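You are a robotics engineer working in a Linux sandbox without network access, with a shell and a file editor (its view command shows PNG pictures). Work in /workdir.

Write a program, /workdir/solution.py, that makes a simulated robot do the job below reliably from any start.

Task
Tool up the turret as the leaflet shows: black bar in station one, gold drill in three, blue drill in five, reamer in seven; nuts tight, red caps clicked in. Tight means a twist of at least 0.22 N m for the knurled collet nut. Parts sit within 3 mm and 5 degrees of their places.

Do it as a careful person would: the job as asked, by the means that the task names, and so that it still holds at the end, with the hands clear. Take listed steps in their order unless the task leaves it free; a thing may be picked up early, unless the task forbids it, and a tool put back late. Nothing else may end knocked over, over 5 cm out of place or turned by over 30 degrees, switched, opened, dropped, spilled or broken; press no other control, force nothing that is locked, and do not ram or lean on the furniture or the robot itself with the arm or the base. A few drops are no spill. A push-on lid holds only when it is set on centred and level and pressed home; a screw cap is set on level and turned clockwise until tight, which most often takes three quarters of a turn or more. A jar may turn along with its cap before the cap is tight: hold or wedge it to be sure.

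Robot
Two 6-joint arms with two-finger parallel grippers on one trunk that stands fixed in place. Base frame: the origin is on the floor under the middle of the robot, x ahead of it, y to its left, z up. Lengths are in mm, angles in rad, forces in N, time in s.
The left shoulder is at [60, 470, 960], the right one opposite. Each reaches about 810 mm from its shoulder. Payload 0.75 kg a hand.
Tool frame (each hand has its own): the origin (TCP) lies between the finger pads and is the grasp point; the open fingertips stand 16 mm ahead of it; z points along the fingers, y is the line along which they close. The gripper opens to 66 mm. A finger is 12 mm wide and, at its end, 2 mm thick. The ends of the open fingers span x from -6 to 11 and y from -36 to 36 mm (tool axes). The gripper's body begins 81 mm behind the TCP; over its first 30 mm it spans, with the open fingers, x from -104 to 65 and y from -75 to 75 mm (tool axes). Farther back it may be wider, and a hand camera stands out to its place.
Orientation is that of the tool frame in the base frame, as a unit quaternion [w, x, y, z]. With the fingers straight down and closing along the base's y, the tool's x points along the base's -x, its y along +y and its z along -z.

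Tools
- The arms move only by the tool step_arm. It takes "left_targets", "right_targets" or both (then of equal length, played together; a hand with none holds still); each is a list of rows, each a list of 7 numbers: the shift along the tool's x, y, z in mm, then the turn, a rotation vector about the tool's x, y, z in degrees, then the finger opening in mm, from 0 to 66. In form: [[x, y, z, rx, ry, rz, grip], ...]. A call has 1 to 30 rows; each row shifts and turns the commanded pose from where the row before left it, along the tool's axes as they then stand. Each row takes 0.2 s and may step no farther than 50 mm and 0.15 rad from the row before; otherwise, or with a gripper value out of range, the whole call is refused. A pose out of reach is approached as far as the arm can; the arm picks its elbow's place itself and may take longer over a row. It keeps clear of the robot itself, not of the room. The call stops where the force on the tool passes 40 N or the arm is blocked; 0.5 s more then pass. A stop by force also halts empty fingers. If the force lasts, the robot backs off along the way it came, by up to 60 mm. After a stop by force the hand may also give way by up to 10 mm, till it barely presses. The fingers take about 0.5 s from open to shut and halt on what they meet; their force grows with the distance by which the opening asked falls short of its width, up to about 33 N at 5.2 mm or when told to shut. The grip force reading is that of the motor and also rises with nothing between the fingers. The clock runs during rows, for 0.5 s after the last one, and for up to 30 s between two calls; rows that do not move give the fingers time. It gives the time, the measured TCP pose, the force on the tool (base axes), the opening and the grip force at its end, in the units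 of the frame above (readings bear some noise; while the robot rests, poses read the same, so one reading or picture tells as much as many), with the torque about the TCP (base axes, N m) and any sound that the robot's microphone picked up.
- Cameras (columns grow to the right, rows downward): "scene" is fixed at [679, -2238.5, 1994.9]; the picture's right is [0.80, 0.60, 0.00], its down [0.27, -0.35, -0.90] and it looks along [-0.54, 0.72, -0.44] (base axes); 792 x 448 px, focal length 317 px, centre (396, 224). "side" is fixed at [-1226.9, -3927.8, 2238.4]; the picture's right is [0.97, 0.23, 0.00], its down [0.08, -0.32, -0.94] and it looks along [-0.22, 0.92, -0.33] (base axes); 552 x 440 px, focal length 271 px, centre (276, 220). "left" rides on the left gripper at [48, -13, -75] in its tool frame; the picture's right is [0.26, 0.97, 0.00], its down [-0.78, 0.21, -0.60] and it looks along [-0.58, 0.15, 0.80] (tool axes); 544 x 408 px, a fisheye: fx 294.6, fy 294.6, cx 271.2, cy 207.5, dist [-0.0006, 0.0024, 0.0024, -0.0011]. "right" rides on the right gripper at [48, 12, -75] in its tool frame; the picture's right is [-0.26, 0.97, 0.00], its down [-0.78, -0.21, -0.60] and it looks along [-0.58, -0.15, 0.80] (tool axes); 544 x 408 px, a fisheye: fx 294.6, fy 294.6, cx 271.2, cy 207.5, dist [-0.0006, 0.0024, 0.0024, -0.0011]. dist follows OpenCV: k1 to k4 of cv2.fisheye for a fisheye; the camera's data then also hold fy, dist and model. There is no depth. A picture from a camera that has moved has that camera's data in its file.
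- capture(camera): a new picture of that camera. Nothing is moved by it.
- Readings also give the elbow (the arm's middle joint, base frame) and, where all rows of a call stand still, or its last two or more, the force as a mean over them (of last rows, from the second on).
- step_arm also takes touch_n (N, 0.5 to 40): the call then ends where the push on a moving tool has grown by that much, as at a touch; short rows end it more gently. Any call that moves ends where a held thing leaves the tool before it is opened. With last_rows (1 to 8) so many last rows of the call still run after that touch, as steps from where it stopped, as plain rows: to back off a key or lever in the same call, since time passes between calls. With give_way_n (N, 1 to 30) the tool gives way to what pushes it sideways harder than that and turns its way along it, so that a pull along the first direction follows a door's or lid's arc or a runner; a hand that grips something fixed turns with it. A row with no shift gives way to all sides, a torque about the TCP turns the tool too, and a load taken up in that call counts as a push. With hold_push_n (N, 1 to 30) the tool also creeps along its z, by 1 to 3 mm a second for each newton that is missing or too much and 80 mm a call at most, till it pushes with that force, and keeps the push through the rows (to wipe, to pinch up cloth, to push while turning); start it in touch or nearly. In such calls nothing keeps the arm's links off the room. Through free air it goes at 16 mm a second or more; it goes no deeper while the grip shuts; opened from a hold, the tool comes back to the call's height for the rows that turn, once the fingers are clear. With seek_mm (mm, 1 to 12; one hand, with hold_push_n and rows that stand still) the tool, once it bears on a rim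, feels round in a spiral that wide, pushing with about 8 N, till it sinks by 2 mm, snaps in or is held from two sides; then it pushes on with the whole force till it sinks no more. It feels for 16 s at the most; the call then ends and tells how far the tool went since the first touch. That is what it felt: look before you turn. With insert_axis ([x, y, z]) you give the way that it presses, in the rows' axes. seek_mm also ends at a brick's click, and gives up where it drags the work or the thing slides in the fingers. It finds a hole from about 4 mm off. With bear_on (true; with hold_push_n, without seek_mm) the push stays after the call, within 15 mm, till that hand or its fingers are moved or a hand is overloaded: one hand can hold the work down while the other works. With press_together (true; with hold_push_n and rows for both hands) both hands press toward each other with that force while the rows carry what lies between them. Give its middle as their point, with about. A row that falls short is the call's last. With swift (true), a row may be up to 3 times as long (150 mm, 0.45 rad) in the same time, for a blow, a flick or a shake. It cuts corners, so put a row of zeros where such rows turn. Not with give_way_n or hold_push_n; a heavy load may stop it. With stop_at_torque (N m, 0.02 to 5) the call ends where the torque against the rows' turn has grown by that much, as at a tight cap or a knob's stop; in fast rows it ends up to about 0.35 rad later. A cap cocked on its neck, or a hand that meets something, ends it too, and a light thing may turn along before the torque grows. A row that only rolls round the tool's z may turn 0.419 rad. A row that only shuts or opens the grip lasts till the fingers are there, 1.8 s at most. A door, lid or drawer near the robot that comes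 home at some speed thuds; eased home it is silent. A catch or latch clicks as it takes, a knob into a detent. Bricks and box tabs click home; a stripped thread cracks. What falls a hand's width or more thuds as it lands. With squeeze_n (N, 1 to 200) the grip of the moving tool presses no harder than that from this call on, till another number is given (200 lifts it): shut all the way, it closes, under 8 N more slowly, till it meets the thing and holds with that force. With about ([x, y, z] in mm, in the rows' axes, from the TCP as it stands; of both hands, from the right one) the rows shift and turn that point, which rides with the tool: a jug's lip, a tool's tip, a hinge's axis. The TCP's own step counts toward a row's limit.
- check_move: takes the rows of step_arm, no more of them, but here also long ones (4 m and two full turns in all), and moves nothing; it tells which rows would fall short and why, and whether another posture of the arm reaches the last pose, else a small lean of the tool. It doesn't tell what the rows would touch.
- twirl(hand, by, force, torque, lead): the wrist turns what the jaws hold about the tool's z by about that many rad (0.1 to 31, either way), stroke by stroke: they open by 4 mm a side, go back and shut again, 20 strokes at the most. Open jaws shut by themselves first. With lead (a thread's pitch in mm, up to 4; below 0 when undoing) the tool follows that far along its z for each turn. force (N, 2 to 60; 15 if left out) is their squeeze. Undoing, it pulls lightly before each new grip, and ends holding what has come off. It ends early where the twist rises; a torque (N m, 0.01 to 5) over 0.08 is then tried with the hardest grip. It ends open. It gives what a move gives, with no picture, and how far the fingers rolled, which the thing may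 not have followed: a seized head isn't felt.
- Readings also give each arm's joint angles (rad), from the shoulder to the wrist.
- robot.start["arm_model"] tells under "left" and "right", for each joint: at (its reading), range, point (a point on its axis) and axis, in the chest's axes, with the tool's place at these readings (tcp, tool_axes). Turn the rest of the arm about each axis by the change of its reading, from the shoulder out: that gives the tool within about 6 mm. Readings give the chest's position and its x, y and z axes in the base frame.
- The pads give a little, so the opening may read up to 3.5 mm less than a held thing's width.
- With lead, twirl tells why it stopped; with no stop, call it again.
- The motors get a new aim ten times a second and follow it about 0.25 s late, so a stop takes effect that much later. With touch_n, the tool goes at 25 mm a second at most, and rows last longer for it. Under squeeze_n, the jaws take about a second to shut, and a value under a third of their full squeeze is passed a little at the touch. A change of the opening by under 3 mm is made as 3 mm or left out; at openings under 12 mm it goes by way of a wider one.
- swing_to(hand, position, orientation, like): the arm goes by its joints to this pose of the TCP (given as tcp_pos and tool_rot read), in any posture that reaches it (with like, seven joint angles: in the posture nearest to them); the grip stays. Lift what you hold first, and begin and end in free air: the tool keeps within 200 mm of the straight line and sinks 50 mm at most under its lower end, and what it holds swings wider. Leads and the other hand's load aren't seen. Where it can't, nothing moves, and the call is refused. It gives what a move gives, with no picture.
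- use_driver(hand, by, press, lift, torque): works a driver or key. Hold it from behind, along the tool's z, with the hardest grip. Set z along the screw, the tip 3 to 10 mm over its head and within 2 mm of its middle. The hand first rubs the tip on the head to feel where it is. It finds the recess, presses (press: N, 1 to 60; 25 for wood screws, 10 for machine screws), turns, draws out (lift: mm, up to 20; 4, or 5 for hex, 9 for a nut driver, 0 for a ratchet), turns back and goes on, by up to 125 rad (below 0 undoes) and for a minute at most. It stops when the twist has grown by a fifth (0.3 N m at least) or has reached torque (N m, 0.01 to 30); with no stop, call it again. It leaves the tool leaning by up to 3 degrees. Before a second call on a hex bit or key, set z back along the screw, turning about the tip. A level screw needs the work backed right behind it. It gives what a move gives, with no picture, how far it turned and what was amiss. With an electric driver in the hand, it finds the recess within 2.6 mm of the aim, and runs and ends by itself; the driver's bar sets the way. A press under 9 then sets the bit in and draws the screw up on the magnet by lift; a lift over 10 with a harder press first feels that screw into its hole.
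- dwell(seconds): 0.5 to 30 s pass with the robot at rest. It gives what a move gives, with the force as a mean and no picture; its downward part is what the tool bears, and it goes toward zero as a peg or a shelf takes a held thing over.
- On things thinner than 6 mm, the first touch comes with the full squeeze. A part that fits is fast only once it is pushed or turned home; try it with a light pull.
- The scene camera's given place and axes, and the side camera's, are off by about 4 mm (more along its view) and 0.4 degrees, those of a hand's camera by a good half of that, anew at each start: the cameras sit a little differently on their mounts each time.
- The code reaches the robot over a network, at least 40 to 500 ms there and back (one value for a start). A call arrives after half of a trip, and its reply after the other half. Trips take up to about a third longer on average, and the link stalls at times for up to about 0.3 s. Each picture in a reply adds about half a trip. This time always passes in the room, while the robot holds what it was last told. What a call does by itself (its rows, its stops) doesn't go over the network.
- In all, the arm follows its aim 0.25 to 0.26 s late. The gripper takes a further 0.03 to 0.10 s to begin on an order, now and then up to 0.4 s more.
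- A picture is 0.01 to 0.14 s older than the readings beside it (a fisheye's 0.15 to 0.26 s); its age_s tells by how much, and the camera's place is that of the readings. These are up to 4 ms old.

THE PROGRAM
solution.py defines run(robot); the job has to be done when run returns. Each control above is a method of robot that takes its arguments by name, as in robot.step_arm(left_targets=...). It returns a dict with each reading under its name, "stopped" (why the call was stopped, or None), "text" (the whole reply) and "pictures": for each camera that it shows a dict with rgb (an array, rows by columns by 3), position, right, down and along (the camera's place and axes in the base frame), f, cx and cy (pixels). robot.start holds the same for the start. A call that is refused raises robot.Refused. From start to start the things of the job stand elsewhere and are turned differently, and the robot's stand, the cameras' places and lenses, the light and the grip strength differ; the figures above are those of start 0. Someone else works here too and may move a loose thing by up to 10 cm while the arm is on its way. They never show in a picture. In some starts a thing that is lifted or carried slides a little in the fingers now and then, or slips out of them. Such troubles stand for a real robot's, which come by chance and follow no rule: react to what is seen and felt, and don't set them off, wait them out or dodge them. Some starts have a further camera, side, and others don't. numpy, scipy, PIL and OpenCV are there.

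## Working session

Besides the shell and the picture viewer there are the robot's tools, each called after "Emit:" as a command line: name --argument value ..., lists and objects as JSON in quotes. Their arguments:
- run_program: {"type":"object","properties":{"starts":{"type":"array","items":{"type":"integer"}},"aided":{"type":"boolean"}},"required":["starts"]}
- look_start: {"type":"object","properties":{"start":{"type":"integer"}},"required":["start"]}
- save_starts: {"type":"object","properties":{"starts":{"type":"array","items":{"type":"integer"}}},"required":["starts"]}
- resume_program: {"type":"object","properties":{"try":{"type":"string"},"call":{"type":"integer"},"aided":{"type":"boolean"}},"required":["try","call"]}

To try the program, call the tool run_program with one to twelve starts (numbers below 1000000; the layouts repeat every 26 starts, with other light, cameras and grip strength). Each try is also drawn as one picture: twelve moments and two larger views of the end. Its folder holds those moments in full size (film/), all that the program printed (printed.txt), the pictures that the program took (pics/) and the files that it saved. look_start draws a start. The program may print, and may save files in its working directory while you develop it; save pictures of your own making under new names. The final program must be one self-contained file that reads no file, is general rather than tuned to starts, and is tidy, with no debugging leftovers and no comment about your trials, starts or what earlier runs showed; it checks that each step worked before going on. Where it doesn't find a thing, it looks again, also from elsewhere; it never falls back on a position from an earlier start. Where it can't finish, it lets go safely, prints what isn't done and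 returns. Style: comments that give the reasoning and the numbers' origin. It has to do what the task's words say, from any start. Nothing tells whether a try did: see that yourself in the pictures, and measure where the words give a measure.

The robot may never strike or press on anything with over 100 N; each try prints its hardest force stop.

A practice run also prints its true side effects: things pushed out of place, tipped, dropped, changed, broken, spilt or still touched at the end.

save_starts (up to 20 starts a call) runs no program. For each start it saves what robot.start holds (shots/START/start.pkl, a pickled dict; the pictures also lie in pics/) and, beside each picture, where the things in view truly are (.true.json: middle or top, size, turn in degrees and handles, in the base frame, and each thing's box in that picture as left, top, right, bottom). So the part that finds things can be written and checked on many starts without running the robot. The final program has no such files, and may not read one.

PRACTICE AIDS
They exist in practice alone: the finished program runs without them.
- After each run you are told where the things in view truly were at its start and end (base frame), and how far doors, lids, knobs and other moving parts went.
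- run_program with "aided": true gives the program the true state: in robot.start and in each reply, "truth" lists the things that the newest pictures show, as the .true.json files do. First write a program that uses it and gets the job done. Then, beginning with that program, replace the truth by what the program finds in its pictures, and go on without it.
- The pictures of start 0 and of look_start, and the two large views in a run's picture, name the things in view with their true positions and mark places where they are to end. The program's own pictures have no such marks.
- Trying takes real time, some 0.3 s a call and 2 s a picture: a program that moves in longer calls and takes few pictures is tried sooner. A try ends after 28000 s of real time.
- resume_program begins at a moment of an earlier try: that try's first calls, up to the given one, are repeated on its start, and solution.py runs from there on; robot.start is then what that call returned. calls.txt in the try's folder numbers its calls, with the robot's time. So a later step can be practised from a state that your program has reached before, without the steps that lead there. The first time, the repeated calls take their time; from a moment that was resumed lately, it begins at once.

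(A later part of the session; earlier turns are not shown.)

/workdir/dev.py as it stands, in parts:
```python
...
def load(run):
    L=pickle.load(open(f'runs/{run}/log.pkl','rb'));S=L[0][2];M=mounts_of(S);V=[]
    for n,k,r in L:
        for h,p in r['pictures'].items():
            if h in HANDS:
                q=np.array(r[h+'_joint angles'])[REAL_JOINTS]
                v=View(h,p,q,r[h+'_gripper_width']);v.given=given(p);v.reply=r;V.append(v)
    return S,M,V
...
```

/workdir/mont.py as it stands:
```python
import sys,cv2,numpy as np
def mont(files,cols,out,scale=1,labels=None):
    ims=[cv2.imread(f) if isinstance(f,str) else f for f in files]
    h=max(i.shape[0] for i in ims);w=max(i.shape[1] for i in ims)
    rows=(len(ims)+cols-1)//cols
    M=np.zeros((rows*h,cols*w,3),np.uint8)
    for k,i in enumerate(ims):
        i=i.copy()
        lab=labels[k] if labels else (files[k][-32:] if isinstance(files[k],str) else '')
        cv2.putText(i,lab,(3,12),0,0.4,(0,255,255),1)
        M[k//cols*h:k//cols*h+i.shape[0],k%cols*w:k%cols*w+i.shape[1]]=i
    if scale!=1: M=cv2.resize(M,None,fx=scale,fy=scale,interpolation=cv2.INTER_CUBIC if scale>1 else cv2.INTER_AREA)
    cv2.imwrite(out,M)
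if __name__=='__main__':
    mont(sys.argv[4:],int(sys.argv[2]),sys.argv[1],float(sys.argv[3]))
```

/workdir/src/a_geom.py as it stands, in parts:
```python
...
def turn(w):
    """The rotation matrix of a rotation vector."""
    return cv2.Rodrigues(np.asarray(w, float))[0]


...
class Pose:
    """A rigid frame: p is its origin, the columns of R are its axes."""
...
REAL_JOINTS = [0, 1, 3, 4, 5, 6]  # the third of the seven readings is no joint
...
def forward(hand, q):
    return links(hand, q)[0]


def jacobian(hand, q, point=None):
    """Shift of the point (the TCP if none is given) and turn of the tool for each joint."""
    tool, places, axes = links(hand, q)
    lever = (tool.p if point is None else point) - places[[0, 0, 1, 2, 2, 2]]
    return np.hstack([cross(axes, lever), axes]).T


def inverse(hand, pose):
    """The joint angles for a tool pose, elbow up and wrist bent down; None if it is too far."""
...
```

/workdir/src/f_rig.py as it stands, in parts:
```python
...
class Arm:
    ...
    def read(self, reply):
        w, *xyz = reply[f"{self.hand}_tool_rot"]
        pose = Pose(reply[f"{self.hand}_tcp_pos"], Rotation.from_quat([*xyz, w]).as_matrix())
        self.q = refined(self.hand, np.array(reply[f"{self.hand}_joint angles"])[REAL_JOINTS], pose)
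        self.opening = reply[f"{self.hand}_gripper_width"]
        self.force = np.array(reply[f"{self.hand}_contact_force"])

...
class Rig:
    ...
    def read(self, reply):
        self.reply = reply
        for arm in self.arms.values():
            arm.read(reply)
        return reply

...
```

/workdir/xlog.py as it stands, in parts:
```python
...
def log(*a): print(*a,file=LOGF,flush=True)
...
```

```bash
cd /workdir && cat > t11.py <<'E'
from dev import *
L=pickle.load(open('runs/010_start0/log.pkl','rb'));h='right'
arm=Arm(h);arm.read(L[1][2]);C=forward(h,arm.q);D=[]
for n,k,r in L[2:]:
    for row in k.get(h+'_targets',[]): C=C@Pose(row[:3],turn(np.radians(row[3:6])))
    arm.read(r);J=jacobian(h,arm.q);J[:3]/=1000
    D.append((inverse(h,C),arm.q.copy(),J.T@np.r_[r[h+'_contact_force'],r[h+'_moment']],np.array(r[h+'_joint angles'])[REAL_JOINTS]))
c,q,tau,qj=map(np.array,zip(*D))
for j in range(6):
    s=slice(9+19*j,9+19*j+19)
    A=np.c_[(c-q)[s,j],np.ones(19)];x=np.linalg.lstsq(A,tau[s,j],rcond=None)[0]
    print(j,'kp %.1f off %.2f res %.3f'%(x[0],x[1],(tau[s,j]-A@x).std()))
    print('   c  ',np.round((c[s,j]-c[0,j])*1e3).astype(int));print('   q  ',np.round((q[s,j]-c[0,j])*1e3).astype(int));print('   tau',tau[s,j])
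print(tau[:9])
E
python3 t11.py
```

```text
0 kp -44.1 off 0.03 res 0.376
   c   [  4   8  12  16  20  16  12   8   4   0  -4  -8 -12 -16 -20 -12   0  12   0]
   q   [  0   0   4   9  13  14  14  13   9   3   0  -4  -6 -10 -15 -15  -7   7   7]
   tau [-0.04  0.15 -0.72 -0.22 -1.01  0.01  0.34  0.4   0.48  0.55  0.63  0.32 -0.45 -0.05  0.62 -0.14  0.08 -0.51 -0.08]
1 kp -53.1 off -0.29 res 0.758
   c   [  4   8  12  16  20  16  12   8   4   0  -4  -8 -12 -16 -20 -12   0  12   0]
   q   [ 5  7 14 16 21 22 22 21 22 22 21 20 18 15  4  4  3 10 10]
   tau [-0.17 -1.17  1.32 -0.32  0.18  0.49  0.21  0.85  1.39  1.32 -0.36  1.16  1.84  2.1  -0.45  0.32 -1.28 -0.88  0.53]
2 kp -290.9 off 3.46 res 1.882
   c   [  4   8  12  16  20  16  12   8   4   0  -4  -8 -12 -16 -20 -12   0  12   0]
   q   [ -8  -3  -3  -3  -2  -1   0   0  -8  -8  -8 -14 -21 -21 -29 -26 -11   1  -1]
   tau [-1.78 -3.14  0.59 -2.11 -2.37  0.02 -2.09  1.93  3.5  -0.51  3.56  2.18  3.81  1.23  3.57 -2.6  -1.62 -1.57  2.81]
3 kp -10.4 off 0.01 res 0.068
   c   [  4   8  12  16  20  16  12   8   4   0  -4  -8 -12 -16 -20 -12   0  12   0]
   q   [  2   8  11   9  16  18  18   8   8   6  -4  -4 -13 -13 -13 -13   3  11   4]
   tau [ 0.08  0.1  -0.09 -0.14 -0.06 -0.02  0.03  0.1   0.09  0.01 -0.1   0.07 -0.04  0.11  0.02  0.05  0.14  0.01 -0.01]
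4 kp -135.2 off -0.73 res 0.413
   c   [  4   8  12  16  20  16  12   8   4   0  -4  -8 -12 -16 -20 -12   0  12   0]
   q   [ 5  7  8 23 23 23 23 14 12  8  9 -5 -3 -5 -4 -6  3 14 14]
   tau [-0.59 -1.1  -1.48  0.84  0.24  0.32  1.58 -0.45  0.04  0.72  0.87 -0.61  0.94  0.68  1.45 -0.14 -0.53 -0.3   0.33]
5 kp -15.1 off 0.00 res 0.056
   c   [  4   8  12  16  20  16  12   8   4   0  -4  -8 -12 -16 -20 -12   0  12   0]
   q   [  3   3   8   8  13  10  12  12   7   7   0  -7  -8 -13 -13 -14 -11   0   1]
   tau [-0.07 -0.06 -0.17 -0.14 -0.17 -0.14  0.02 -0.01  0.08  0.11  0.09  0.12  0.06  0.07  0.09  0.04 -0.19 -0.06  0.05]
[[ 0.25  0.68  3.61  0.11  2.58  0.09]
 [ 0.7   0.34  3.04  0.23  2.26  0.11]
 [ 0.4   0.13  2.53  0.15  1.95  0.08]
 [ 0.36  0.2   2.18  0.15  1.67  0.09]
 [ 0.18 -0.21  1.62  0.11  1.36  0.11]
 [-0.08 -0.06  1.56  0.04  1.27  0.08]
 [-0.26  0.35  1.6  -0.03  1.14  0.09]
 [ 0.04 -0.18  0.91  0.07  0.79  0.08]
 [ 0.24 -0.    1.07  0.12  0.88  0.08]]
```

```bash
cd /workdir && ls && wc -l src/* *.py && cat src/a_geom.py
```

```text
ba.pkl
ba.py
base.py
build.py
cal0.pkl
cam.py
dev.py
ex1.py
ex2.py
ex3.py
ex4.py
ex5.py
ex6.py
fing.pkl
fing.py
fing2.py
fit0.py
mont.py
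mos.py
nom.pkl
pics
pnp0.pkl
pnp0.py
runs
shots
solution.py
src
start0
t1.py
t10.py
t11.py
t2.py
t3.py
t4.py
t5.py
t6.py
t7.py
t8.py
t9.py
tab.py
v
xlog.py
   254 src/a_geom.py
   238 src/b_vision.py
   215 src/c_bench.py
    79 src/d_parts.py
    84 src/e_room.py
   185 src/f_rig.py
   123 src/g_eyes.py
    96 src/i_plan.py
    57 ba.py
    64 base.py
     5 build.py
    39 cam.py
    43 dev.py
    23 ex1.py
    10 ex2.py
    26 ex3.py
    22 ex4.py
    16 ex5.py
    45 ex6.py
    68 fing.py
    28 fing2.py
    45 fit0.py
    15 mont.py
    33 mos.py
    44 pnp0.py
  1363 solution.py
    10 t1.py
    20 t10.py
    14 t11.py
    37 t2.py
    57 t3.py
    14 t4.py
    24 t5.py
    14 t6.py
    18 t7.py
    32 t8.py
    13 t9.py
    10 tab.py
    44 xlog.py
  3527 total
import math
from functools import cached_property, lru_cache

import cv2
import numpy as np
from scipy.spatial.transform import Rotation

# Lengths are in mm and angles in rad, in the robot's base frame, unless a name says otherwise.
HANDS = ("left", "right")
OTHER = {"left": "right", "right": "left"}
UP = np.array([0.0, 0.0, 1.0])
DEG = math.pi / 180


# ---------------------------------------------------------------------------------- geometry
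def norm(v):
    return math.sqrt(float(np.dot(v, v)))


def unit(v):
    return np.asarray(v, float) / (norm(v) + 1e-12)


def cross(a, b):
    a, b = np.asarray(a), np.asarray(b)
    return np.stack([a[..., 1] * b[..., 2] - a[..., 2] * b[..., 1],
                     a[..., 2] * b[..., 0] - a[..., 0] * b[..., 2],
                     a[..., 0] * b[..., 1] - a[..., 1] * b[..., 0]], -1)


def wrap(a):
    return (a + math.pi) % (2 * math.pi) - math.pi


def angle_between(a, b):
    return math.atan2(norm(cross(a, b)), float(np.dot(a, b)))


def turn(w):
    """The rotation matrix of a rotation vector."""
    return cv2.Rodrigues(np.asarray(w, float))[0]


def turn_of(R):
    return Rotation.from_matrix(R).as_rotvec()


def turn_onto(a, b):
    """The least rotation that takes direction a to direction b."""
    axis = cross(a, b)
    return turn((unit(axis) if norm(axis) > 1e-9 else across(a)[0]) * angle_between(a, b))


def about_z(a):
    c, s = math.cos(a), math.sin(a)
    return np.array([[c, -s, 0], [s, c, 0], [0, 0, 1.0]])


def about_y(a):
    c, s = math.cos(a), math.sin(a)
    return np.array([[c, 0, s], [0, 1.0, 0], [-s, 0, c]])


def across(axis):
    """Two unit vectors square to the axis and to each other."""
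    u = unit(cross(UP if abs(axis[2]) < 0.9 else [0, 1.0, 0], axis))
    return u, cross(axis, u)


def heading(v):
    return math.atan2(v[1], v[0])


def flat(a):
    return np.array([math.cos(a), math.sin(a), 0.0])


class Pose:
    """A rigid frame: p is its origin, the columns of R are its axes."""

    def __init__(self, p, R=None):
        self.p = np.array(p, float)
        self.R = np.eye(3) if R is None else R

    def __matmul__(self, other):
        return Pose(self.p + self.R @ other.p, self.R @ other.R)

    def __call__(self, points):
        return np.asarray(points, float) @ self.R.T + self.p

    def inv(self):
        return Pose(-self.R.T @ self.p, self.R.T)

    def shifted(self, d):
        return Pose(self.p + d, self.R)

    def nudged(self, step):
        """Shifted by step[:3] and turned about its own origin by the rotation vector step[3:]."""
        return Pose(self.p + step[:3], turn(step[3:]) @ self.R)

    def turned(self, R, centre):
        return Pose(centre + R @ (self.p - centre), R @ self.R)

    def step_to(self, other):
        return np.r_[other.p - self.p, turn_of(other.R @ self.R.T)]


def aimed(towards, lean):
    """Tool axes with the fingers down, leaning so that they point towards that heading.

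    The fingers close level. With a lean above 0 the camera is under the hand.
    """
    return about_z(towards) @ about_y(-lean) @ np.diag([-1.0, 1.0, -1.0])


# -------------------------------------------------------------------------------- kinematics
# The links of robot.start["arm_model"], folded back to zero joint angles: a shoulder, an offset
# elbow and a wrist whose three axes meet. The arms are mirror images, hence the sign.
UPPER_ARM = np.array([59.6, 0.0, 300.0])
FOREARM, WRIST_TO_TCP = 300.0, 199.7
MIRROR = {"left": -1, "right": 1}
SHOULDER = {"left": np.array([60.0, 470.0, 960.0]), "right": np.array([60.0, -470.0, 960.0])}
REAL_JOINTS = [0, 1, 3, 4, 5, 6]  # the third of the seven readings is no joint
# The joints' ranges less a reserve; the elbow and the wrist are also kept from going straight,
# where small moves of the tool need large ones of the joints.
JOINT_LOW = np.array([-1.9, -1.7, 0.40, -2.9, 0.20, -2.97])
JOINT_HIGH = np.array([1.9, 1.18, 2.95, 2.9, 2.14, 2.97])


def links(hand, q):
    """The tool's pose, the joints' places (shoulder, elbow, wrist) and their six axes."""
    s = MIRROR[hand]
    R1 = about_z(s * q[0])
    R2 = R1 @ about_y(q[1])
    R3 = R2 @ about_y(q[2])
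    R4 = R3 @ about_z(s * q[3])
    R6 = R4 @ about_y(q[4]) @ about_z(s * q[5])
    elbow = SHOULDER[hand] + R2 @ UPPER_ARM
    wrist = elbow + R3[:, 2] * FOREARM
    axes = np.array([s * UP, R1[:, 1], R1[:, 1], s * R3[:, 2], R4[:, 1], s * R6[:, 2]])
    return Pose(wrist + R6[:, 2] * WRIST_TO_TCP, R6), np.array([SHOULDER[hand], elbow, wrist]), axes


def forward(hand, q):
    return links(hand, q)[0]


def jacobian(hand, q, point=None):
    """Shift of the point (the TCP if none is given) and turn of the tool for each joint."""
    tool, places, axes = links(hand, q)
    lever = (tool.p if point is None else point) - places[[0, 0, 1, 2, 2, 2]]
    return np.hstack([cross(axes, lever), axes]).T


def inverse(hand, pose):
    """The joint angles for a tool pose, elbow up and wrist bent down; None if it is too far."""
    s = MIRROR[hand]
    w = pose.p - pose.R[:, 2] * WRIST_TO_TCP - SHOULDER[hand]
    upper, offset = norm(UPPER_ARM), math.atan2(UPPER_ARM[0], UPPER_ARM[2])
    c = (w @ w - upper ** 2 - FOREARM ** 2) / (2 * upper * FOREARM)
    if abs(c) > 1:
        return None
    bend = math.acos(c)
    swing = heading(w)
    lift = (math.atan2(math.hypot(w[0], w[1]), w[2]) - offset
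            - math.atan2(FOREARM * math.sin(bend), upper + FOREARM * c))
    M = (about_z(swing) @ about_y(lift + bend + offset)).T @ pose.R
    return np.array([s * swing, lift, bend + offset, s * math.atan2(M[1, 2], M[0, 2]),
                     math.acos(max(-1.0, min(1.0, M[2, 2]))), s * math.atan2(M[2, 1], -M[2, 0])])


def joint_room(q):
    """How far the nearest joint is from the end of its usable range; below 0 outside it."""
    return -1.0 if q is None else float(min((q - JOINT_LOW).min(), (JOINT_HIGH - q).min()))


# ------------------------------------------------------------------------------------ solids
class Prism:
    """An upright convex prism; corners go counter-clockwise in the frame of the pose."""

    def __init__(self, name, pose, corners, low, high):
        self.name, self.pose, self.low, self.high = name, pose, low, high
        self.corners = np.asarray(corners, float)
        sides = np.roll(self.corners, -1, 0) - self.corners
        out = np.c_[sides[:, 1], -sides[:, 0], np.zeros(len(sides))]
        out /= np.linalg.norm(out, axis=1)[:, None]
        self.normals = np.vstack([out, UP, -UP]) @ pose.R.T
        self.offsets = np.r_[(out[:, :2] * self.corners).sum(1), high, -low] + self.normals @ pose.p
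        middle = self.corners.mean(0)
        self.centre = pose([*middle, (low + high) / 2])
        self.reach = math.hypot(np.linalg.norm(self.corners - middle, axis=1).max(), (high - low) / 2)

    def distance(self, points):
        d = points @ self.normals.T - self.offsets
        side, top = d[..., :-2].max(-1), d[..., -2:].max(-1)
        return np.where((side > 0) & (top > 0), np.hypot(side, top), np.maximum(side, top))

    def hides(self, eye, points, grow=0.0):
        """Whether the line from the eye to each point passes through the solid."""
        gap = self.offsets + grow - self.normals @ eye
        rate = (points - eye) @ self.normals.T
        t = gap / np.where(np.abs(rate) < 1e-9, 1e-9, rate)
        enter = np.where(rate < 0, t, 0).max(-1)
        leave = np.where(rate >= 0, t, 1).min(-1)
        return np.maximum(enter, 0) < np.minimum(leave, 1)


class Rod:
    """A cylinder from the foot along the axis."""

    def __init__(self, name, foot, axis, length, radius):
        self.name, self.foot, self.axis, self.length, self.radius = name, foot, axis, length, radius
        self.centre = foot + axis * length / 2
        self.reach = math.hypot(radius, length / 2)

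    def distance(self, points):
        d = points - self.centre
        along = d @ self.axis
        side = np.sqrt(np.maximum((d * d).sum(-1) - along ** 2, 0)) - self.radius
        end = np.abs(along) - self.length / 2
        return np.where((side > 0) & (end > 0), np.hypot(side, end), np.maximum(side, end))

    def hides(self, eye, points, grow=0.0):
        e, d = eye - self.centre, points - eye
        e_along, d_along = e @ self.axis, d @ self.axis
        d_along = np.where(np.abs(d_along) < 1e-9, 1e-9, d_along)
        a = np.maximum((d * d).sum(-1) - d_along ** 2, 1e-9)
        b = d @ e - d_along * e_along
        disc = b * b - a * (e @ e - e_along ** 2 - (self.radius + grow) ** 2)
        root = np.sqrt(np.maximum(disc, 0))
        half = self.length / 2 + grow
        t1, t2 = (-half - e_along) / d_along, (half - e_along) / d_along
        enter = np.maximum(np.maximum((-b - root) / a, np.minimum(t1, t2)), 0)
        leave = np.minimum(np.minimum((-b + root) / a, np.maximum(t1, t2)), 1)
        return (disc > 0) & (enter < leave)


def rectangle(x0, x1, y0, y1):
    return [(x0, y0), (x1, y0), (x1, y1), (x0, y1)]


def hidden(solids, eye, points, grow=0.0):
    out = np.zeros(points.shape[:-1], bool)
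    if out.size == 0:
        return out
    cloud = points.reshape(-1, 3)
    middle = cloud.mean(0)
    spread = np.sqrt(((cloud - middle) ** 2).sum(1).max())
    sight = middle - eye
    for solid in solids:
        t = min(1.0, max(0.0, (solid.centre - eye) @ sight / (sight @ sight)))
        if norm(eye + t * sight - solid.centre) < solid.reach + spread + 2 * abs(grow):
            out |= solid.hides(eye, points, grow)
    return out
```

```bash
cd /workdir && cat src/b_vision.py
```

```text
# ------------------------------------------------------------------------------------ camera
# Where each camera is meant to sit on its hand: the figures of the robot's description, with one
# more digit from the pictures' own data.
MOUNTS = {hand: Pose([47.75, 12.65 * s, -74.5], Rotation.from_matrix(np.array(
    [[-0.2567 * s, 0.9665, 0], [-0.7751, -0.2060 * s, -0.5972], [-0.5773, -0.1532 * s, 0.8020]]).T).as_matrix())
    for hand, s in MIRROR.items()}


class Lens:
    """OpenCV's fisheye model, in the camera's own axes (right, down, along)."""

    def __init__(self, picture):
        self.f = np.array([picture["f"], picture.get("fy", picture["f"])], float)
        self.c = np.array([picture["cx"], picture["cy"]], float)
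        self.k = [float(k) for k in picture["dist"]]
        self.height, self.width = picture["rgb"].shape[:2]

    def _stretch(self, theta):
        t, k = theta * theta, self.k
        return 1 + t * (k[0] + t * (k[1] + t * (k[2] + t * k[3])))

    def project(self, points):
        r = np.hypot(points[..., 0], points[..., 1]) + 1e-9
        theta = np.arctan2(r, points[..., 2])
        scale = theta * self._stretch(np.minimum(theta, 1.3)) / r
        return points[..., :2] * scale[..., None] * self.f + self.c

    def rays(self, pixels):
        d = (np.asarray(pixels, float) - self.c) / self.f
        bent = np.hypot(d[..., 0], d[..., 1]) + 1e-9
        theta = bent / self._stretch(bent / self._stretch(bent))
        return np.concatenate([d * (np.sin(theta) / bent)[..., None], np.cos(theta)[..., None]], -1)


def sample(image, pixels, how=cv2.INTER_LINEAR):
    """The image's values at an array of pixel places; 0 outside it."""
    places = np.ascontiguousarray(pixels, np.float32).reshape(-1, 2)
    count = len(places)
    padded = np.zeros((count // 1024 + 1, 1024, 2), np.float32)
    padded.reshape(-1, 2)[:count] = np.clip(places, -1e4, 1e4)
    values = cv2.remap(image, padded, None, how).reshape(padded.size // 2, -1)[:count]
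    return values.reshape(pixels.shape[:-1] + image.shape[2:])


# One finger as convex pieces (blade, knuckle, foot), in tool axes with y counted outward from the
# jaw. Triangulated from the hand cameras' pictures, with the opening as the base line.
TIP_BACK, TIP_FRONT, TIP_OUTER = np.array([(-1.1, 0, 16.3), (8.7, 0.05, 16.4), (8.55, 1.7, 16.8)])
BLADE_HEEL, BLADE_RIDGE = np.array([(-27.4, 7.3, -54.8), (14.0, 14.3, -11.2)])
FINGER_PIECES = [
    np.array([TIP_BACK, TIP_FRONT, TIP_OUTER, BLADE_HEEL, BLADE_RIDGE, (-24, 20, -55), (18, 5.5, -41), (20, 27, -41.5)]),
    np.array([(17.5 + 10 * math.cos(a), y, -49.5 + 10 * math.sin(a)) for y in (6.3, 26.8) for a in np.arange(12) / 1.9]),
    np.array([(x, y, z) for x, z in ((-27, -55), (22, -55), (26, -72), (-20, -78)) for y in (7, 29)], float)]


def finger_points(points, side, opening):
    return (points + [0, opening / 2, 0]) * [1, side, 1]


class View:
    """A hand camera's picture, with the camera's true pose as well as it is known."""

    def __init__(self, hand, picture, q, opening):
        self.hand, self.q, self.opening = hand, q, opening
        self.lens = Lens(picture)
        self.rgb = np.ascontiguousarray(picture["rgb"][..., :3], np.uint8)
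        self.camera = self.tool = self.free = None
        self.blockers = []  # the other arm and the load, which hide what is behind them
        self.anchored = False

    @property
    def image(self):
        return smoothed(self)

    def place(self, camera, mount):
        self.camera, self.tool = camera, camera @ mount.inv()

    def mask_fingers(self, mount, margin=4):
        """Marks as free the pixels that show neither a finger nor the lens's dark rim."""
        lens = self.lens
        free = np.zeros((lens.height, lens.width), np.uint8)
        cv2.circle(free, (round(lens.c[0]), round(lens.c[1])), round(1.04 * lens.f[0]), 1, -1)
        share = np.linspace(0, 1, 7)[:, None, None, None]
        for side in (-1, 1):
            for piece in FINGER_PIECES:
                corners = mount.inv()(finger_points(piece, side, self.opening))
                # Straight edges bow in a fisheye, so points along them go into the outline too.
                cloud = (corners[:, None] * share + corners[None] * (1 - share)).reshape(-1, 3)
                cv2.fillConvexPoly(free, cv2.convexHull(np.round(lens.project(cloud)).astype(np.int32)), 0)
        disc = cv2.getStructuringElement(cv2.MORPH_ELLIPSE, (2 * margin + 1, 2 * margin + 1))
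        self.free = cv2.erode(free, disc, borderValue=0)

    def project(self, points, camera=None):
        camera = camera or self.camera
        return self.lens.project((np.asarray(points, float) - camera.p) @ camera.R)

    def shows(self, points):
        return sample(self.free, self.project(points), cv2.INTER_NEAREST) > 0

    def on_level(self, pixels, z):
        rays = self.lens.rays(pixels) @ self.camera.R.T
        return self.camera.p + rays * ((z - self.camera.p[2]) / np.minimum(rays[..., 2], -1e-3))[..., None]


@lru_cache(maxsize=24)
def smoothed(view):
    """The picture without its grain. The root curve keeps edges between dark things in play."""
    return cv2.GaussianBlur(np.float32(255 * (np.arange(256) / 255) ** 0.75)[view.rgb], (0, 0), 0.7)


# ------------------------------------------------------------------------------ edge fitting
class Edges:
    """Points on a model's edges.

    way is the edge's direction; side leads from the edge into the darker surface, and is zero
    where either side may be the darker one.
    """

    def __init__(self, points, way, side=None):
        self.points, self.way = np.asarray(points, float), np.asarray(way, float)
        self.side = np.zeros_like(self.points) if side is None else np.asarray(side, float)

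    def __len__(self):
        return len(self.points)

    def __getitem__(self, keep):
        return Edges(self.points[keep], self.way[keep], self.side[keep])

    def moved(self, pose):
        return Edges(pose(self.points), self.way @ pose.R.T, self.side @ pose.R.T)

    @staticmethod
    def joined(many):
        return Edges(*(np.vstack([np.zeros((0, 3))] + [getattr(e, name) for e in many])
                       for name in ("points", "way", "side")))

    @staticmethod
    def line(a, b, spacing, side=(0, 0, 0)):
        a, b = np.asarray(a, float), np.asarray(b, float)
        n = max(2, round(norm(b - a) / spacing))
        share = (np.arange(n)[:, None] + 0.5) / n
        return Edges(a + share * (b - a), np.tile(unit(b - a), (n, 1)), np.tile(side, (n, 1)))

    @staticmethod
    def circle(centre, radius, count, dark_inside=0, axis=UP):
        u, v = across(axis)
        a = np.arange(count)[:, None] * 2 * math.pi / count
        out = np.cos(a) * u + np.sin(a) * v
        return Edges(centre + radius * out, np.cos(a) * v - np.sin(a) * u, -dark_inside * out)


def finger_edges(opening):
    """The edges of the fingers that stand out against what lies behind: end, back and ridge."""
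    lines = []
    for side in (-1, 1):
        inside = finger_points(np.array([4.0, 5.0, -7.0]), side, opening)
        for a, b, first, last in ((TIP_BACK, TIP_FRONT, 0.15, 0.85), (TIP_BACK, BLADE_HEEL, 0.03, 0.75),
                                  (TIP_OUTER, BLADE_RIDGE, 0.05, 0.95)):
            a, b = finger_points(a + np.outer([first, last], b - a), side, opening)
            lines.append(Edges.line(a, b, 1.0, inside - (a + b) / 2))
    return Edges.joined(lines)


def edge_frames(view, camera, edges):
    """Each point's pixel, the edge's normal there, and the shift along that normal for each mm."""
    pixels = view.project(edges.points, camera)
    slope = (view.project(edges.points[:, None] + 0.05 * np.eye(3), camera) - pixels[:, None]) / 0.05
    way = np.einsum("nk,nkd->nd", edges.way, slope)
    way /= np.linalg.norm(way, axis=1)[:, None] + 1e-9
    normal = np.c_[-way[:, 1], way[:, 0]]
    return pixels, normal, np.einsum("nkd,nd->nk", slope, normal)


def find_edges(view, camera, edges, reach, masked=True):
    """Looks across each model edge for the picture's edge, up to reach pixels each way.

    Returns its offset in pixels, a weight from 0 to 1, the pixels for each mm that the point
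    moves, and whether the point could be looked at.
    """
    pixels, normal, gain = edge_frames(view, camera, edges)
    steps = np.arange(-math.ceil(reach) - 2, math.ceil(reach) + 3, dtype=float)
    places = pixels[:, None] + steps[:, None] * normal[:, None]
    along = np.c_[normal[:, 1], -normal[:, 0]][:, None]
    profile = sum(sample(view.image, places + k * along) for k in (-1.0, 0.0, 1.0)) / 3
    change = (profile[:, 2:] - profile[:, :-2]) / 2
    strength = np.sqrt((change ** 2).mean(2))
    darker = np.sign((edges.side * gain).sum(1))[:, None]
    strength = np.where(darker * change.mean(2) > 0, 0, strength)
    free = view.free if masked else np.ones_like(view.free)
    clear = sample(free, places[:, 1:-1], cv2.INTER_NEAREST) > 0
    before, middle, after = strength[:, :-2], strength[:, 1:-1], strength[:, 2:]
    peak = (middle >= before) & (middle > after) & clear[:, 1:-1]
    # The root keeps a strong stray edge from outbidding the near one.
    merit = np.where(peak, np.sqrt(middle) * np.exp(-0.5 * (steps[2:-2] / (0.7 * reach)) ** 2), 0)
    rows, best = np.arange(len(pixels)), merit.argmax(1)
    a, b, c = before[rows, best], middle[rows, best], after[rows, best]
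    offset = steps[2:-2][best] + np.clip(0.5 * (a - c) / np.minimum(a - 2 * b + c, -1e-6), -0.5, 0.5)
    seen = clear[:, clear.shape[1] // 2]
    # Grain gives slopes of up to 1.5 levels a pixel; from 7.5 on an edge counts in full.
    weight = np.clip((b - 1.5) / 6, 0, 1) * (merit[rows, best] > 0) * seen
    return offset, weight, gain, seen


EDGE_NOISE = 1.0  # pixels; more than one point's scatter, as neighbours share their errors


def robust_step(rows, offset, weight, scale, prior, prior_step):
    """Least squares for rows @ step = offset with a prior, far points counting less and less.

    Returns the step, and the information matrix and vector that the edges alone give.
    """
    step = np.zeros(rows.shape[1])
    for width in (2 * scale, scale, scale):
        w = weight / (1 + ((offset - rows @ step) / width) ** 2) ** 2 / EDGE_NOISE ** 2
        information, vector = (rows.T * w) @ rows, (rows.T * w) @ offset
        step = np.linalg.solve(information + prior, vector + prior @ prior_step)
    return step, information, vector


def agreement(offset, weight, seen):
    """The share of the points in view that lie on an edge of the picture."""
    return float((np.minimum(2 * weight, 1) * np.exp(-0.5 * (offset / 0.9) ** 2)).sum() / max(seen.sum(), 1))


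def fit_camera(view, camera, doubt, edges, reaches, start=None, masked=True):
    """Moves the camera till the edges fall on those of its picture.

    Returns the pose, the edges' information about it, their agreement and how many were in view.
    """
    prior, fitted = np.linalg.inv(doubt), start or camera
    for reach in reaches:
        offset, weight, gain, seen = find_edges(view, fitted, edges, reach, masked)
        rows = -np.hstack([gain, cross(edges.points - fitted.p, gain)])
        step, information, vector = robust_step(rows, offset, weight, 0.4 * reach, prior, fitted.step_to(camera))
        fitted = fitted.nudged(step)
    pull = vector - information @ step
    return fitted, (information, pull), agreement(offset - rows @ step, weight, seen), int(seen.sum())
```

```bash
cd /workdir && cat src/c_bench.py src/d_parts.py
```

```text
# ------------------------------------------------------------------------------- the fixtures
# Measured from calibrated hand camera pictures, in the bench's frame: its origin is on the table
# under the turret's middle, and station one lies towards -x.
TURRET_TOP, TURRET_APOTHEM, STATION_CIRCLE, STATION_RADIUS = 62.0, 116.1, 83.0, 10.25
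HUB_RADIUS, HUB_TOP = 32.6, 65.3
OCTAGON = [TURRET_APOTHEM / math.cos(math.pi / 8) * flat((k + 0.5) * math.pi / 4)[:2] for k in range(8)]
# name: outline, top, holes, their radius
RACKS = {
    "holder rack": (rectangle(-45.3, 115.3, 164.8, 325.4), 43.6,
                    [(x, y) for x in (-5.1, 74.8) for y in (204.8, 284.7)], 10.8),
    "small rack": (rectangle(-137.1, -12.7, -414.4, -165.5), 22.0,
                   [(x, y) for x in (-44.4, -106.2) for y in (-196.7, -258.5, -320.3, -382.1)], 10.65),
    "tool rack": (rectangle(32.3, 87.8, -385.2, -164.5), 33.0, [], 0.0)}
TOOL_SLOTS = [np.array([60.0, y, 5.0]) for y in (-192.5, -247.5, -302.5, -357.5)]
TABLE = rectangle(-210, 480, -590, 590)


def station(number):
    """The middle of a station's mouth; they count counter-clockwise from the front."""
    return TURRET_TOP * UP - STATION_CIRCLE * flat((number - 1) * math.pi / 4)


def fixture_solids(bench):
    return [Prism("turret", bench, OCTAGON, 0, TURRET_TOP),
            Prism("turret base", bench, rectangle(-100, 100, -100, 100), 0, 10),
            Rod("hub", bench(UP * TURRET_TOP), UP, HUB_TOP - TURRET_TOP, HUB_RADIUS)
            ] + [Prism(name, bench, rack[0], 0, rack[1]) for name, rack in RACKS.items()]


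def room_solids(bench):
    """The bench with all that is fixed on and round it."""
    leaflet = bench @ Pose([193, 0, 0], about_y(37 * DEG))
    return fixture_solids(bench) + [
        Prism("table", bench, TABLE, -60, 0),
        Prism("leaflet", leaflet, rectangle(0, 120, -200, 230), 0, 335),
        Prism("tool chest", bench, rectangle(-50, 500, 625, 1400), -700, 235)]


def outline(corners, z, bright_inside):
    lines = []
    for a, b in zip(corners, np.roll(corners, -1, 0)):
        way = unit([*(b - np.asarray(a)), 0])
        lines.append(Edges.line([*a, z] + 3 * way, [*b, z] - 3 * way, 6, bright_inside * cross(way, UP)))
    return Edges.joined(lines)


@lru_cache(maxsize=None)
def fixture_edges(filled):
    """The fixtures' sharp edges, without the mouths of the stations that are filled."""
    edges = [outline(OCTAGON, TURRET_TOP, 0), Edges.circle(UP * HUB_TOP, HUB_RADIUS, 36, 1)]
    edges += [Edges.circle(station(n), STATION_RADIUS, 18, 1) for n in range(1, 9) if n not in filled]
    for corners, top, holes, radius in RACKS.values():
        edges.append(outline(corners, top, 1))
        edges += [Edges.circle(np.array([*hole, top]), radius, 12, 1) for hole in holes]
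    return Edges.joined(edges)


def visible_fixture_edges(view, bench, filled, solids):
    edges = fixture_edges(tuple(sorted(filled))).moved(bench)
    eye = view.camera.p
    # The hub's near rim lies between two dark faces; only its far half is an edge of the picture.
    on_hub = np.abs(edges.points[:, 2] - bench.p[2] - HUB_TOP) < 0.5
    edges = edges[~(on_hub & (((eye - edges.points) * edges.side).sum(1) < 0))]
    edges = edges[view.shows(edges.points)]
    lifted = edges.points + 0.6 * UP
    return edges[~hidden(fixture_solids(bench), eye, lifted) & ~hidden(solids, eye, lifted, 2.0)]


def find_turret(view, top):
    """Looks for the ring of black station mouths, as it would lie on the level z = top.

    Returns the pixels of the mouths, their station numbers and the ring's middle; or None.
    """
    size = 1.5
    xs, ys = np.arange(150, 850, size), np.arange(-450, 450, size)
    grid = np.stack([*np.meshgrid(xs, ys, indexing="ij"), np.full((len(xs), len(ys)), top)], -1)
    pixels = view.project(grid)
    grey = sample(view.image, pixels).max(-1)
    free = sample(view.free, pixels, cv2.INTER_NEAREST)
    # Closing with a disc wider than a mouth gives the brightness of the steel round it.
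    around = cv2.morphologyEx(grey, cv2.MORPH_CLOSE, cv2.getStructuringElement(cv2.MORPH_ELLIPSE, (23, 23)))
    _, _, boxes, centres = cv2.connectedComponentsWithStats(((grey < 0.6 * around) & (free > 0)).astype(np.uint8))
    area = boxes[:, 4] * size ** 2 / (math.pi * STATION_RADIUS ** 2)
    fill, aspect = boxes[:, 4] / np.maximum(boxes[:, 2] * boxes[:, 3], 1), boxes[:, 2] / np.maximum(boxes[:, 3], 1)
    keep = (area > 0.5) & (area < 1.7) & (fill > 0.65) & (aspect > 0.65) & (aspect < 1.55)
    spots = np.c_[xs[0] + centres[keep, 1] * size, ys[0] + centres[keep, 0] * size] @ [1, 1j]
    ring = np.array([station(n)[:2] @ [1, 1j] for n in range(1, 9)])
    best = None
    for a in spots:
        for b in spots:
            for n in range(8):
                # Two spots taken as the next but one stations fix the ring's size and turn. The
                # camera's pose is some degrees off as yet, so both may be off too.
                scale = (b - a) / (ring[(n + 2) % 8] - ring[n])
                if not 0.85 < abs(scale) < 1.18 or abs(np.angle(scale)) > math.pi / 8:
                    continue
                middle = a - scale * ring[n]
                gaps = np.abs(middle + scale * ring[:, None] - spots)
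                hit = gaps.min(1) < 9
                merit = hit.sum() - gaps.min(1)[hit].mean() / 9
                if hit.sum() >= 5 and (best is None or merit > best[0]):
                    best = merit, spots[gaps.argmin(1)[hit]], np.flatnonzero(hit) + 1, middle
    if best is None:
        return None
    _, found, numbers, middle = best
    points = np.c_[found.real, found.imag, np.full(len(found), top)]
    return view.project(points), numbers, np.array([middle.real, middle.imag, top])


# -------------------------------------------------------------------------------- calibration
def spread(mm, degrees):
    return np.r_[np.broadcast_to(mm, 3), np.broadcast_to(degrees, 3) * DEG]


class Calibration:
    """Where hands, cameras and bench truly are, from every picture that shows the fixtures.

    The readings come from the motors. What they are off by is, to about 0.1 degrees and 0.3 mm,
    a fixed angle at each joint. Each arm thus has 18 unknowns: six joint offsets, the camera's
    place on its mount and the arm's on the trunk. The bench has four: its place and its turn.
    """

    ARM_DOUBT = np.r_[np.array([1.5, 1.0, 1.0, 4.0, 3.0, 4.0]) * DEG, spread([2, 2, 3], 0.3), spread(2.0, 0.3)]
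    BENCH_DOUBT = np.array([500, 500, 30, 0.3])
    PICTURE_DOUBT = np.diag(spread(0.5, 0.12) ** 2)  # play in the joints, steps of their encoders

    def __init__(self, mounts):
        self.given_mounts = mounts
        self.guess = np.zeros(40)
        self.x = np.zeros(40)
        self.prior = np.diag(np.r_[self.ARM_DOUBT, self.ARM_DOUBT, self.BENCH_DOUBT] ** -2.0)
        self.doubt = np.linalg.inv(self.prior)
        self.sightings = []
        self.mount_sightings = []

    def arm(self, hand):
        return self.x[18 * HANDS.index(hand):][:18]

    @property
    def bench(self):
        return Pose(self.x[36:39], about_z(self.x[39]))

    def put_bench(self, origin):
        self.x[36:39] = self.guess[36:39] = origin

    def mount(self, hand):
        return self.given_mounts[hand].nudged(self.arm(hand)[6:12])

    def trunk(self, hand):
        error = self.arm(hand)[12:]
        return Pose(error[:3]) @ Pose(np.zeros(3)).turned(turn(error[3:]), SHOULDER[hand])

    def tool(self, hand, q):
        """The tool's true pose at these joint readings."""
        return self.trunk(hand) @ forward(hand, q + self.arm(hand)[:6])

    def camera(self, hand, q):
        """The camera's true pose, and how it moves against the bench with each unknown."""
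        tool, mount, trunk = self.tool(hand, q), self.mount(hand), self.trunk(hand)
        camera = tool @ mount
        J = np.zeros((6, 40))
        own = J[:, 18 * HANDS.index(hand):][:, :18]
        own[:, :6] = jacobian(hand, q + self.arm(hand)[:6], trunk.inv()(camera.p))
        own[:3, 6:9] = own[3:, 9:12] = tool.R
        own[:, 12:] = np.eye(6)
        own[:3, 15:] = cross(np.eye(3), camera.p - SHOULDER[hand]).T
        J[:3, 36:39] = -np.eye(3)
        J[:, 39] = -np.r_[cross(UP, camera.p - self.x[36:39]), UP]
        return camera, J

    def predict(self, hand, q):
        camera, J = self.camera(hand, q)
        return camera, J @ self.doubt @ J.T + self.PICTURE_DOUBT

    def add(self, hand, q, camera, information, pull):
        """Takes in a camera pose that was fitted to the fixtures."""
        # Without its prior the fit would have ended here; a picture's own errors cap its weight.
        camera = camera.nudged(np.linalg.solve(information + np.diag(spread(30, 6) ** -2), pull))
        information = information @ np.linalg.inv(np.eye(6) + self.PICTURE_DOUBT @ information)
        self.sightings.append((hand, q, self.bench.inv() @ camera, information))
        # The first pictures were taken from all over; of the later ones the newest are enough.
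        del self.sightings[40:-60]
        self.solve(4 if len(self.sightings) < 8 else 1)

    def add_mount(self, hand, mount, information):
        """Takes in a place of the camera that was fitted to the fingers."""
        floor = np.diag(spread(0.4, 0.3) ** 2)
        information = information @ np.linalg.inv(np.eye(6) + floor @ information)
        self.mount_sightings.append((hand, mount, information))
        self.solve(1)

    def solve(self, rounds):
        for _ in range(rounds):
            A, b = self.prior.copy(), self.prior @ (self.guess - self.x)
            bench = self.bench
            for hand, q, seen, information in self.sightings:
                camera, J = self.camera(hand, q)
                miss = camera.step_to(bench @ seen)
                # A picture that was fitted wrongly must not drag the others along.
                weight = 1.0 if len(self.sightings) < 8 else 1 / (1 + miss @ information @ miss / 25)
                A += weight * J.T @ information @ J
                b += weight * J.T @ information @ miss
            for hand, mount, information in self.mount_sightings:
                at = slice(18 * HANDS.index(hand) + 6, 18 * HANDS.index(hand) + 12)
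                A[at, at] += information
                b[at] += information @ self.mount(hand).step_to(mount)
            self.doubt = np.linalg.inv(A)
            self.x = self.x + self.doubt @ b

    def joints(self, hand, tool):
        """The joint readings at which the tool truly has this pose; None if it is too far."""
        q = inverse(hand, self.trunk(hand).inv() @ tool)
        return None if q is None else q - self.arm(hand)[:6]


# ---------------------------------------------------------------------------------- the parts
class Kind:
    """A turned part. Its own frame has the origin at the foot and z along the axis.

    sections lists, from the foot up, each one's top, its radius at the bottom and at the top.
    """

    def __init__(self, name, colour, sections, bore, grips):
        self.name, self.colour, self.bore, self.grips = name, colour, bore, grips
        tops = [top for top, _, _ in sections]
        self.sections = [(low, *section) for low, section in zip([0.0] + tops, sections)]
        self.length = tops[-1]
        self.radius = max(r for _, _, r in sections)

    def radius_at(self, z):
        low, top, first, last = next((s for s in self.sections if z <= s[1]), self.sections[-1])
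        return first + (last - first) * (z - low) / (top - low)

    def rods(self, pose):
        return [Rod(self.name, pose(UP * low), pose.R[:, 2], top - low, max(first, last))
                for low, top, first, last in self.sections]

    @cached_property
    def balls(self):
        out = []
        for low, top, first, last in self.sections:
            size = min(6.0, (top - low) / 2)
            ring = max(first, last) - size
            for z in np.linspace(low + size, top - size, math.ceil((top - low) / (1.6 * size))):
                out += [(*(ring * flat(a))[:2], z, size)
                        for a in np.linspace(0, 2 * math.pi, 1 + round(4.5 * ring / size), endpoint=False)]
        return np.array(out)

    def edges(self, pose, eye, spacing=2.0):
        """The rims and the outline as they show from the eye, in the base frame."""
        eye = pose.inv()(eye)
        found = []
        for i, (low, top, first, last) in enumerate(self.sections):
            below = self.sections[i - 1][3] if i else 0.0
            above = self.sections[i + 1][2] if i + 1 < len(self.sections) else 0.0
            for z, r, next_r in ((low, first, below), (top, last, above)):
                if r > next_r + 1:
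                    found.append(Edges.circle(UP * z, r, round(2 * math.pi * r / spacing)))
            # Where the line of sight grazes the section, be it a cylinder or a cone.
            grazing = (first + (last - first) * (eye[2] - low) / (top - low)) / (norm(eye[:2]) + 1e-9)
            if abs(grazing) < 0.95:
                for side in (-1, 1):
                    out = flat(heading(eye) + side * math.acos(grazing))
                    found.append(Edges.line(first * out + UP * (low + 1), last * out + UP * (top - 1), spacing))
        if self.bore and eye[2] > self.length:
            found.append(Edges.circle(UP * (self.length - 0.5), self.bore, round(2 * math.pi * self.bore / spacing), 1))
        edges = Edges.joined(found)
        body = [Rod(self.name, UP * low, UP, top - low, min(first, last)) for low, top, first, last in self.sections]
        on_bore = edges.side.any(1)
        return edges[on_bore | ~hidden(body, eye, edges.points, -0.15)].moved(pose)


BORING_HOLDER = Kind("boring holder", "black", [(36.5, 9.75, 9.75), (70, 22.8, 22.8)], 9.9, [54])
COLLET_HOLDER = Kind("collet holder", "steel", [(36.5, 9.75, 9.75), (53.8, 23, 23), (75.5, 15.9, 15.9)], 12.9, [65, 48])
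SLEEVE = Kind("reducing sleeve", "brass", [(29, 9.5, 9.5), (39, 15, 15)], 6.2, [38.5])
COLLET = Kind("spring collet", "steel", [(28, 9.3, 12), (36.3, 12, 12), (38, 12, 10.7)], 6.2, [36])
NUT = Kind("collet nut", "black", [(25.8, 21, 21)], 8.9, [15])
CAP = Kind("red cap", "red", [(15, 9.4, 9.4), (27.3, 15.1, 15.1)], 0, [25.5])
GOLD_DRILL = Kind("gold drill", "brass", [(112, 6, 6)], 0, [72])
BLACK_BAR = Kind("black bar", "black", [(98, 6, 6)], 0, [68])
REAMER = Kind("reamer", "steel", [(102, 6, 6)], 0, [72])
BLUE_DRILL = Kind("blue drill", "blue", [(80, 6, 6)], 0, [60])


class Part:
    def __init__(self, kind, pose):
        self.kind = kind
        self.pose = pose  # None while it is held or lost
        self.grasp = None  # its pose in the frame of the tool that holds it

    def solids(self, pose=None):
        return self.kind.rods(pose or self.pose)
```

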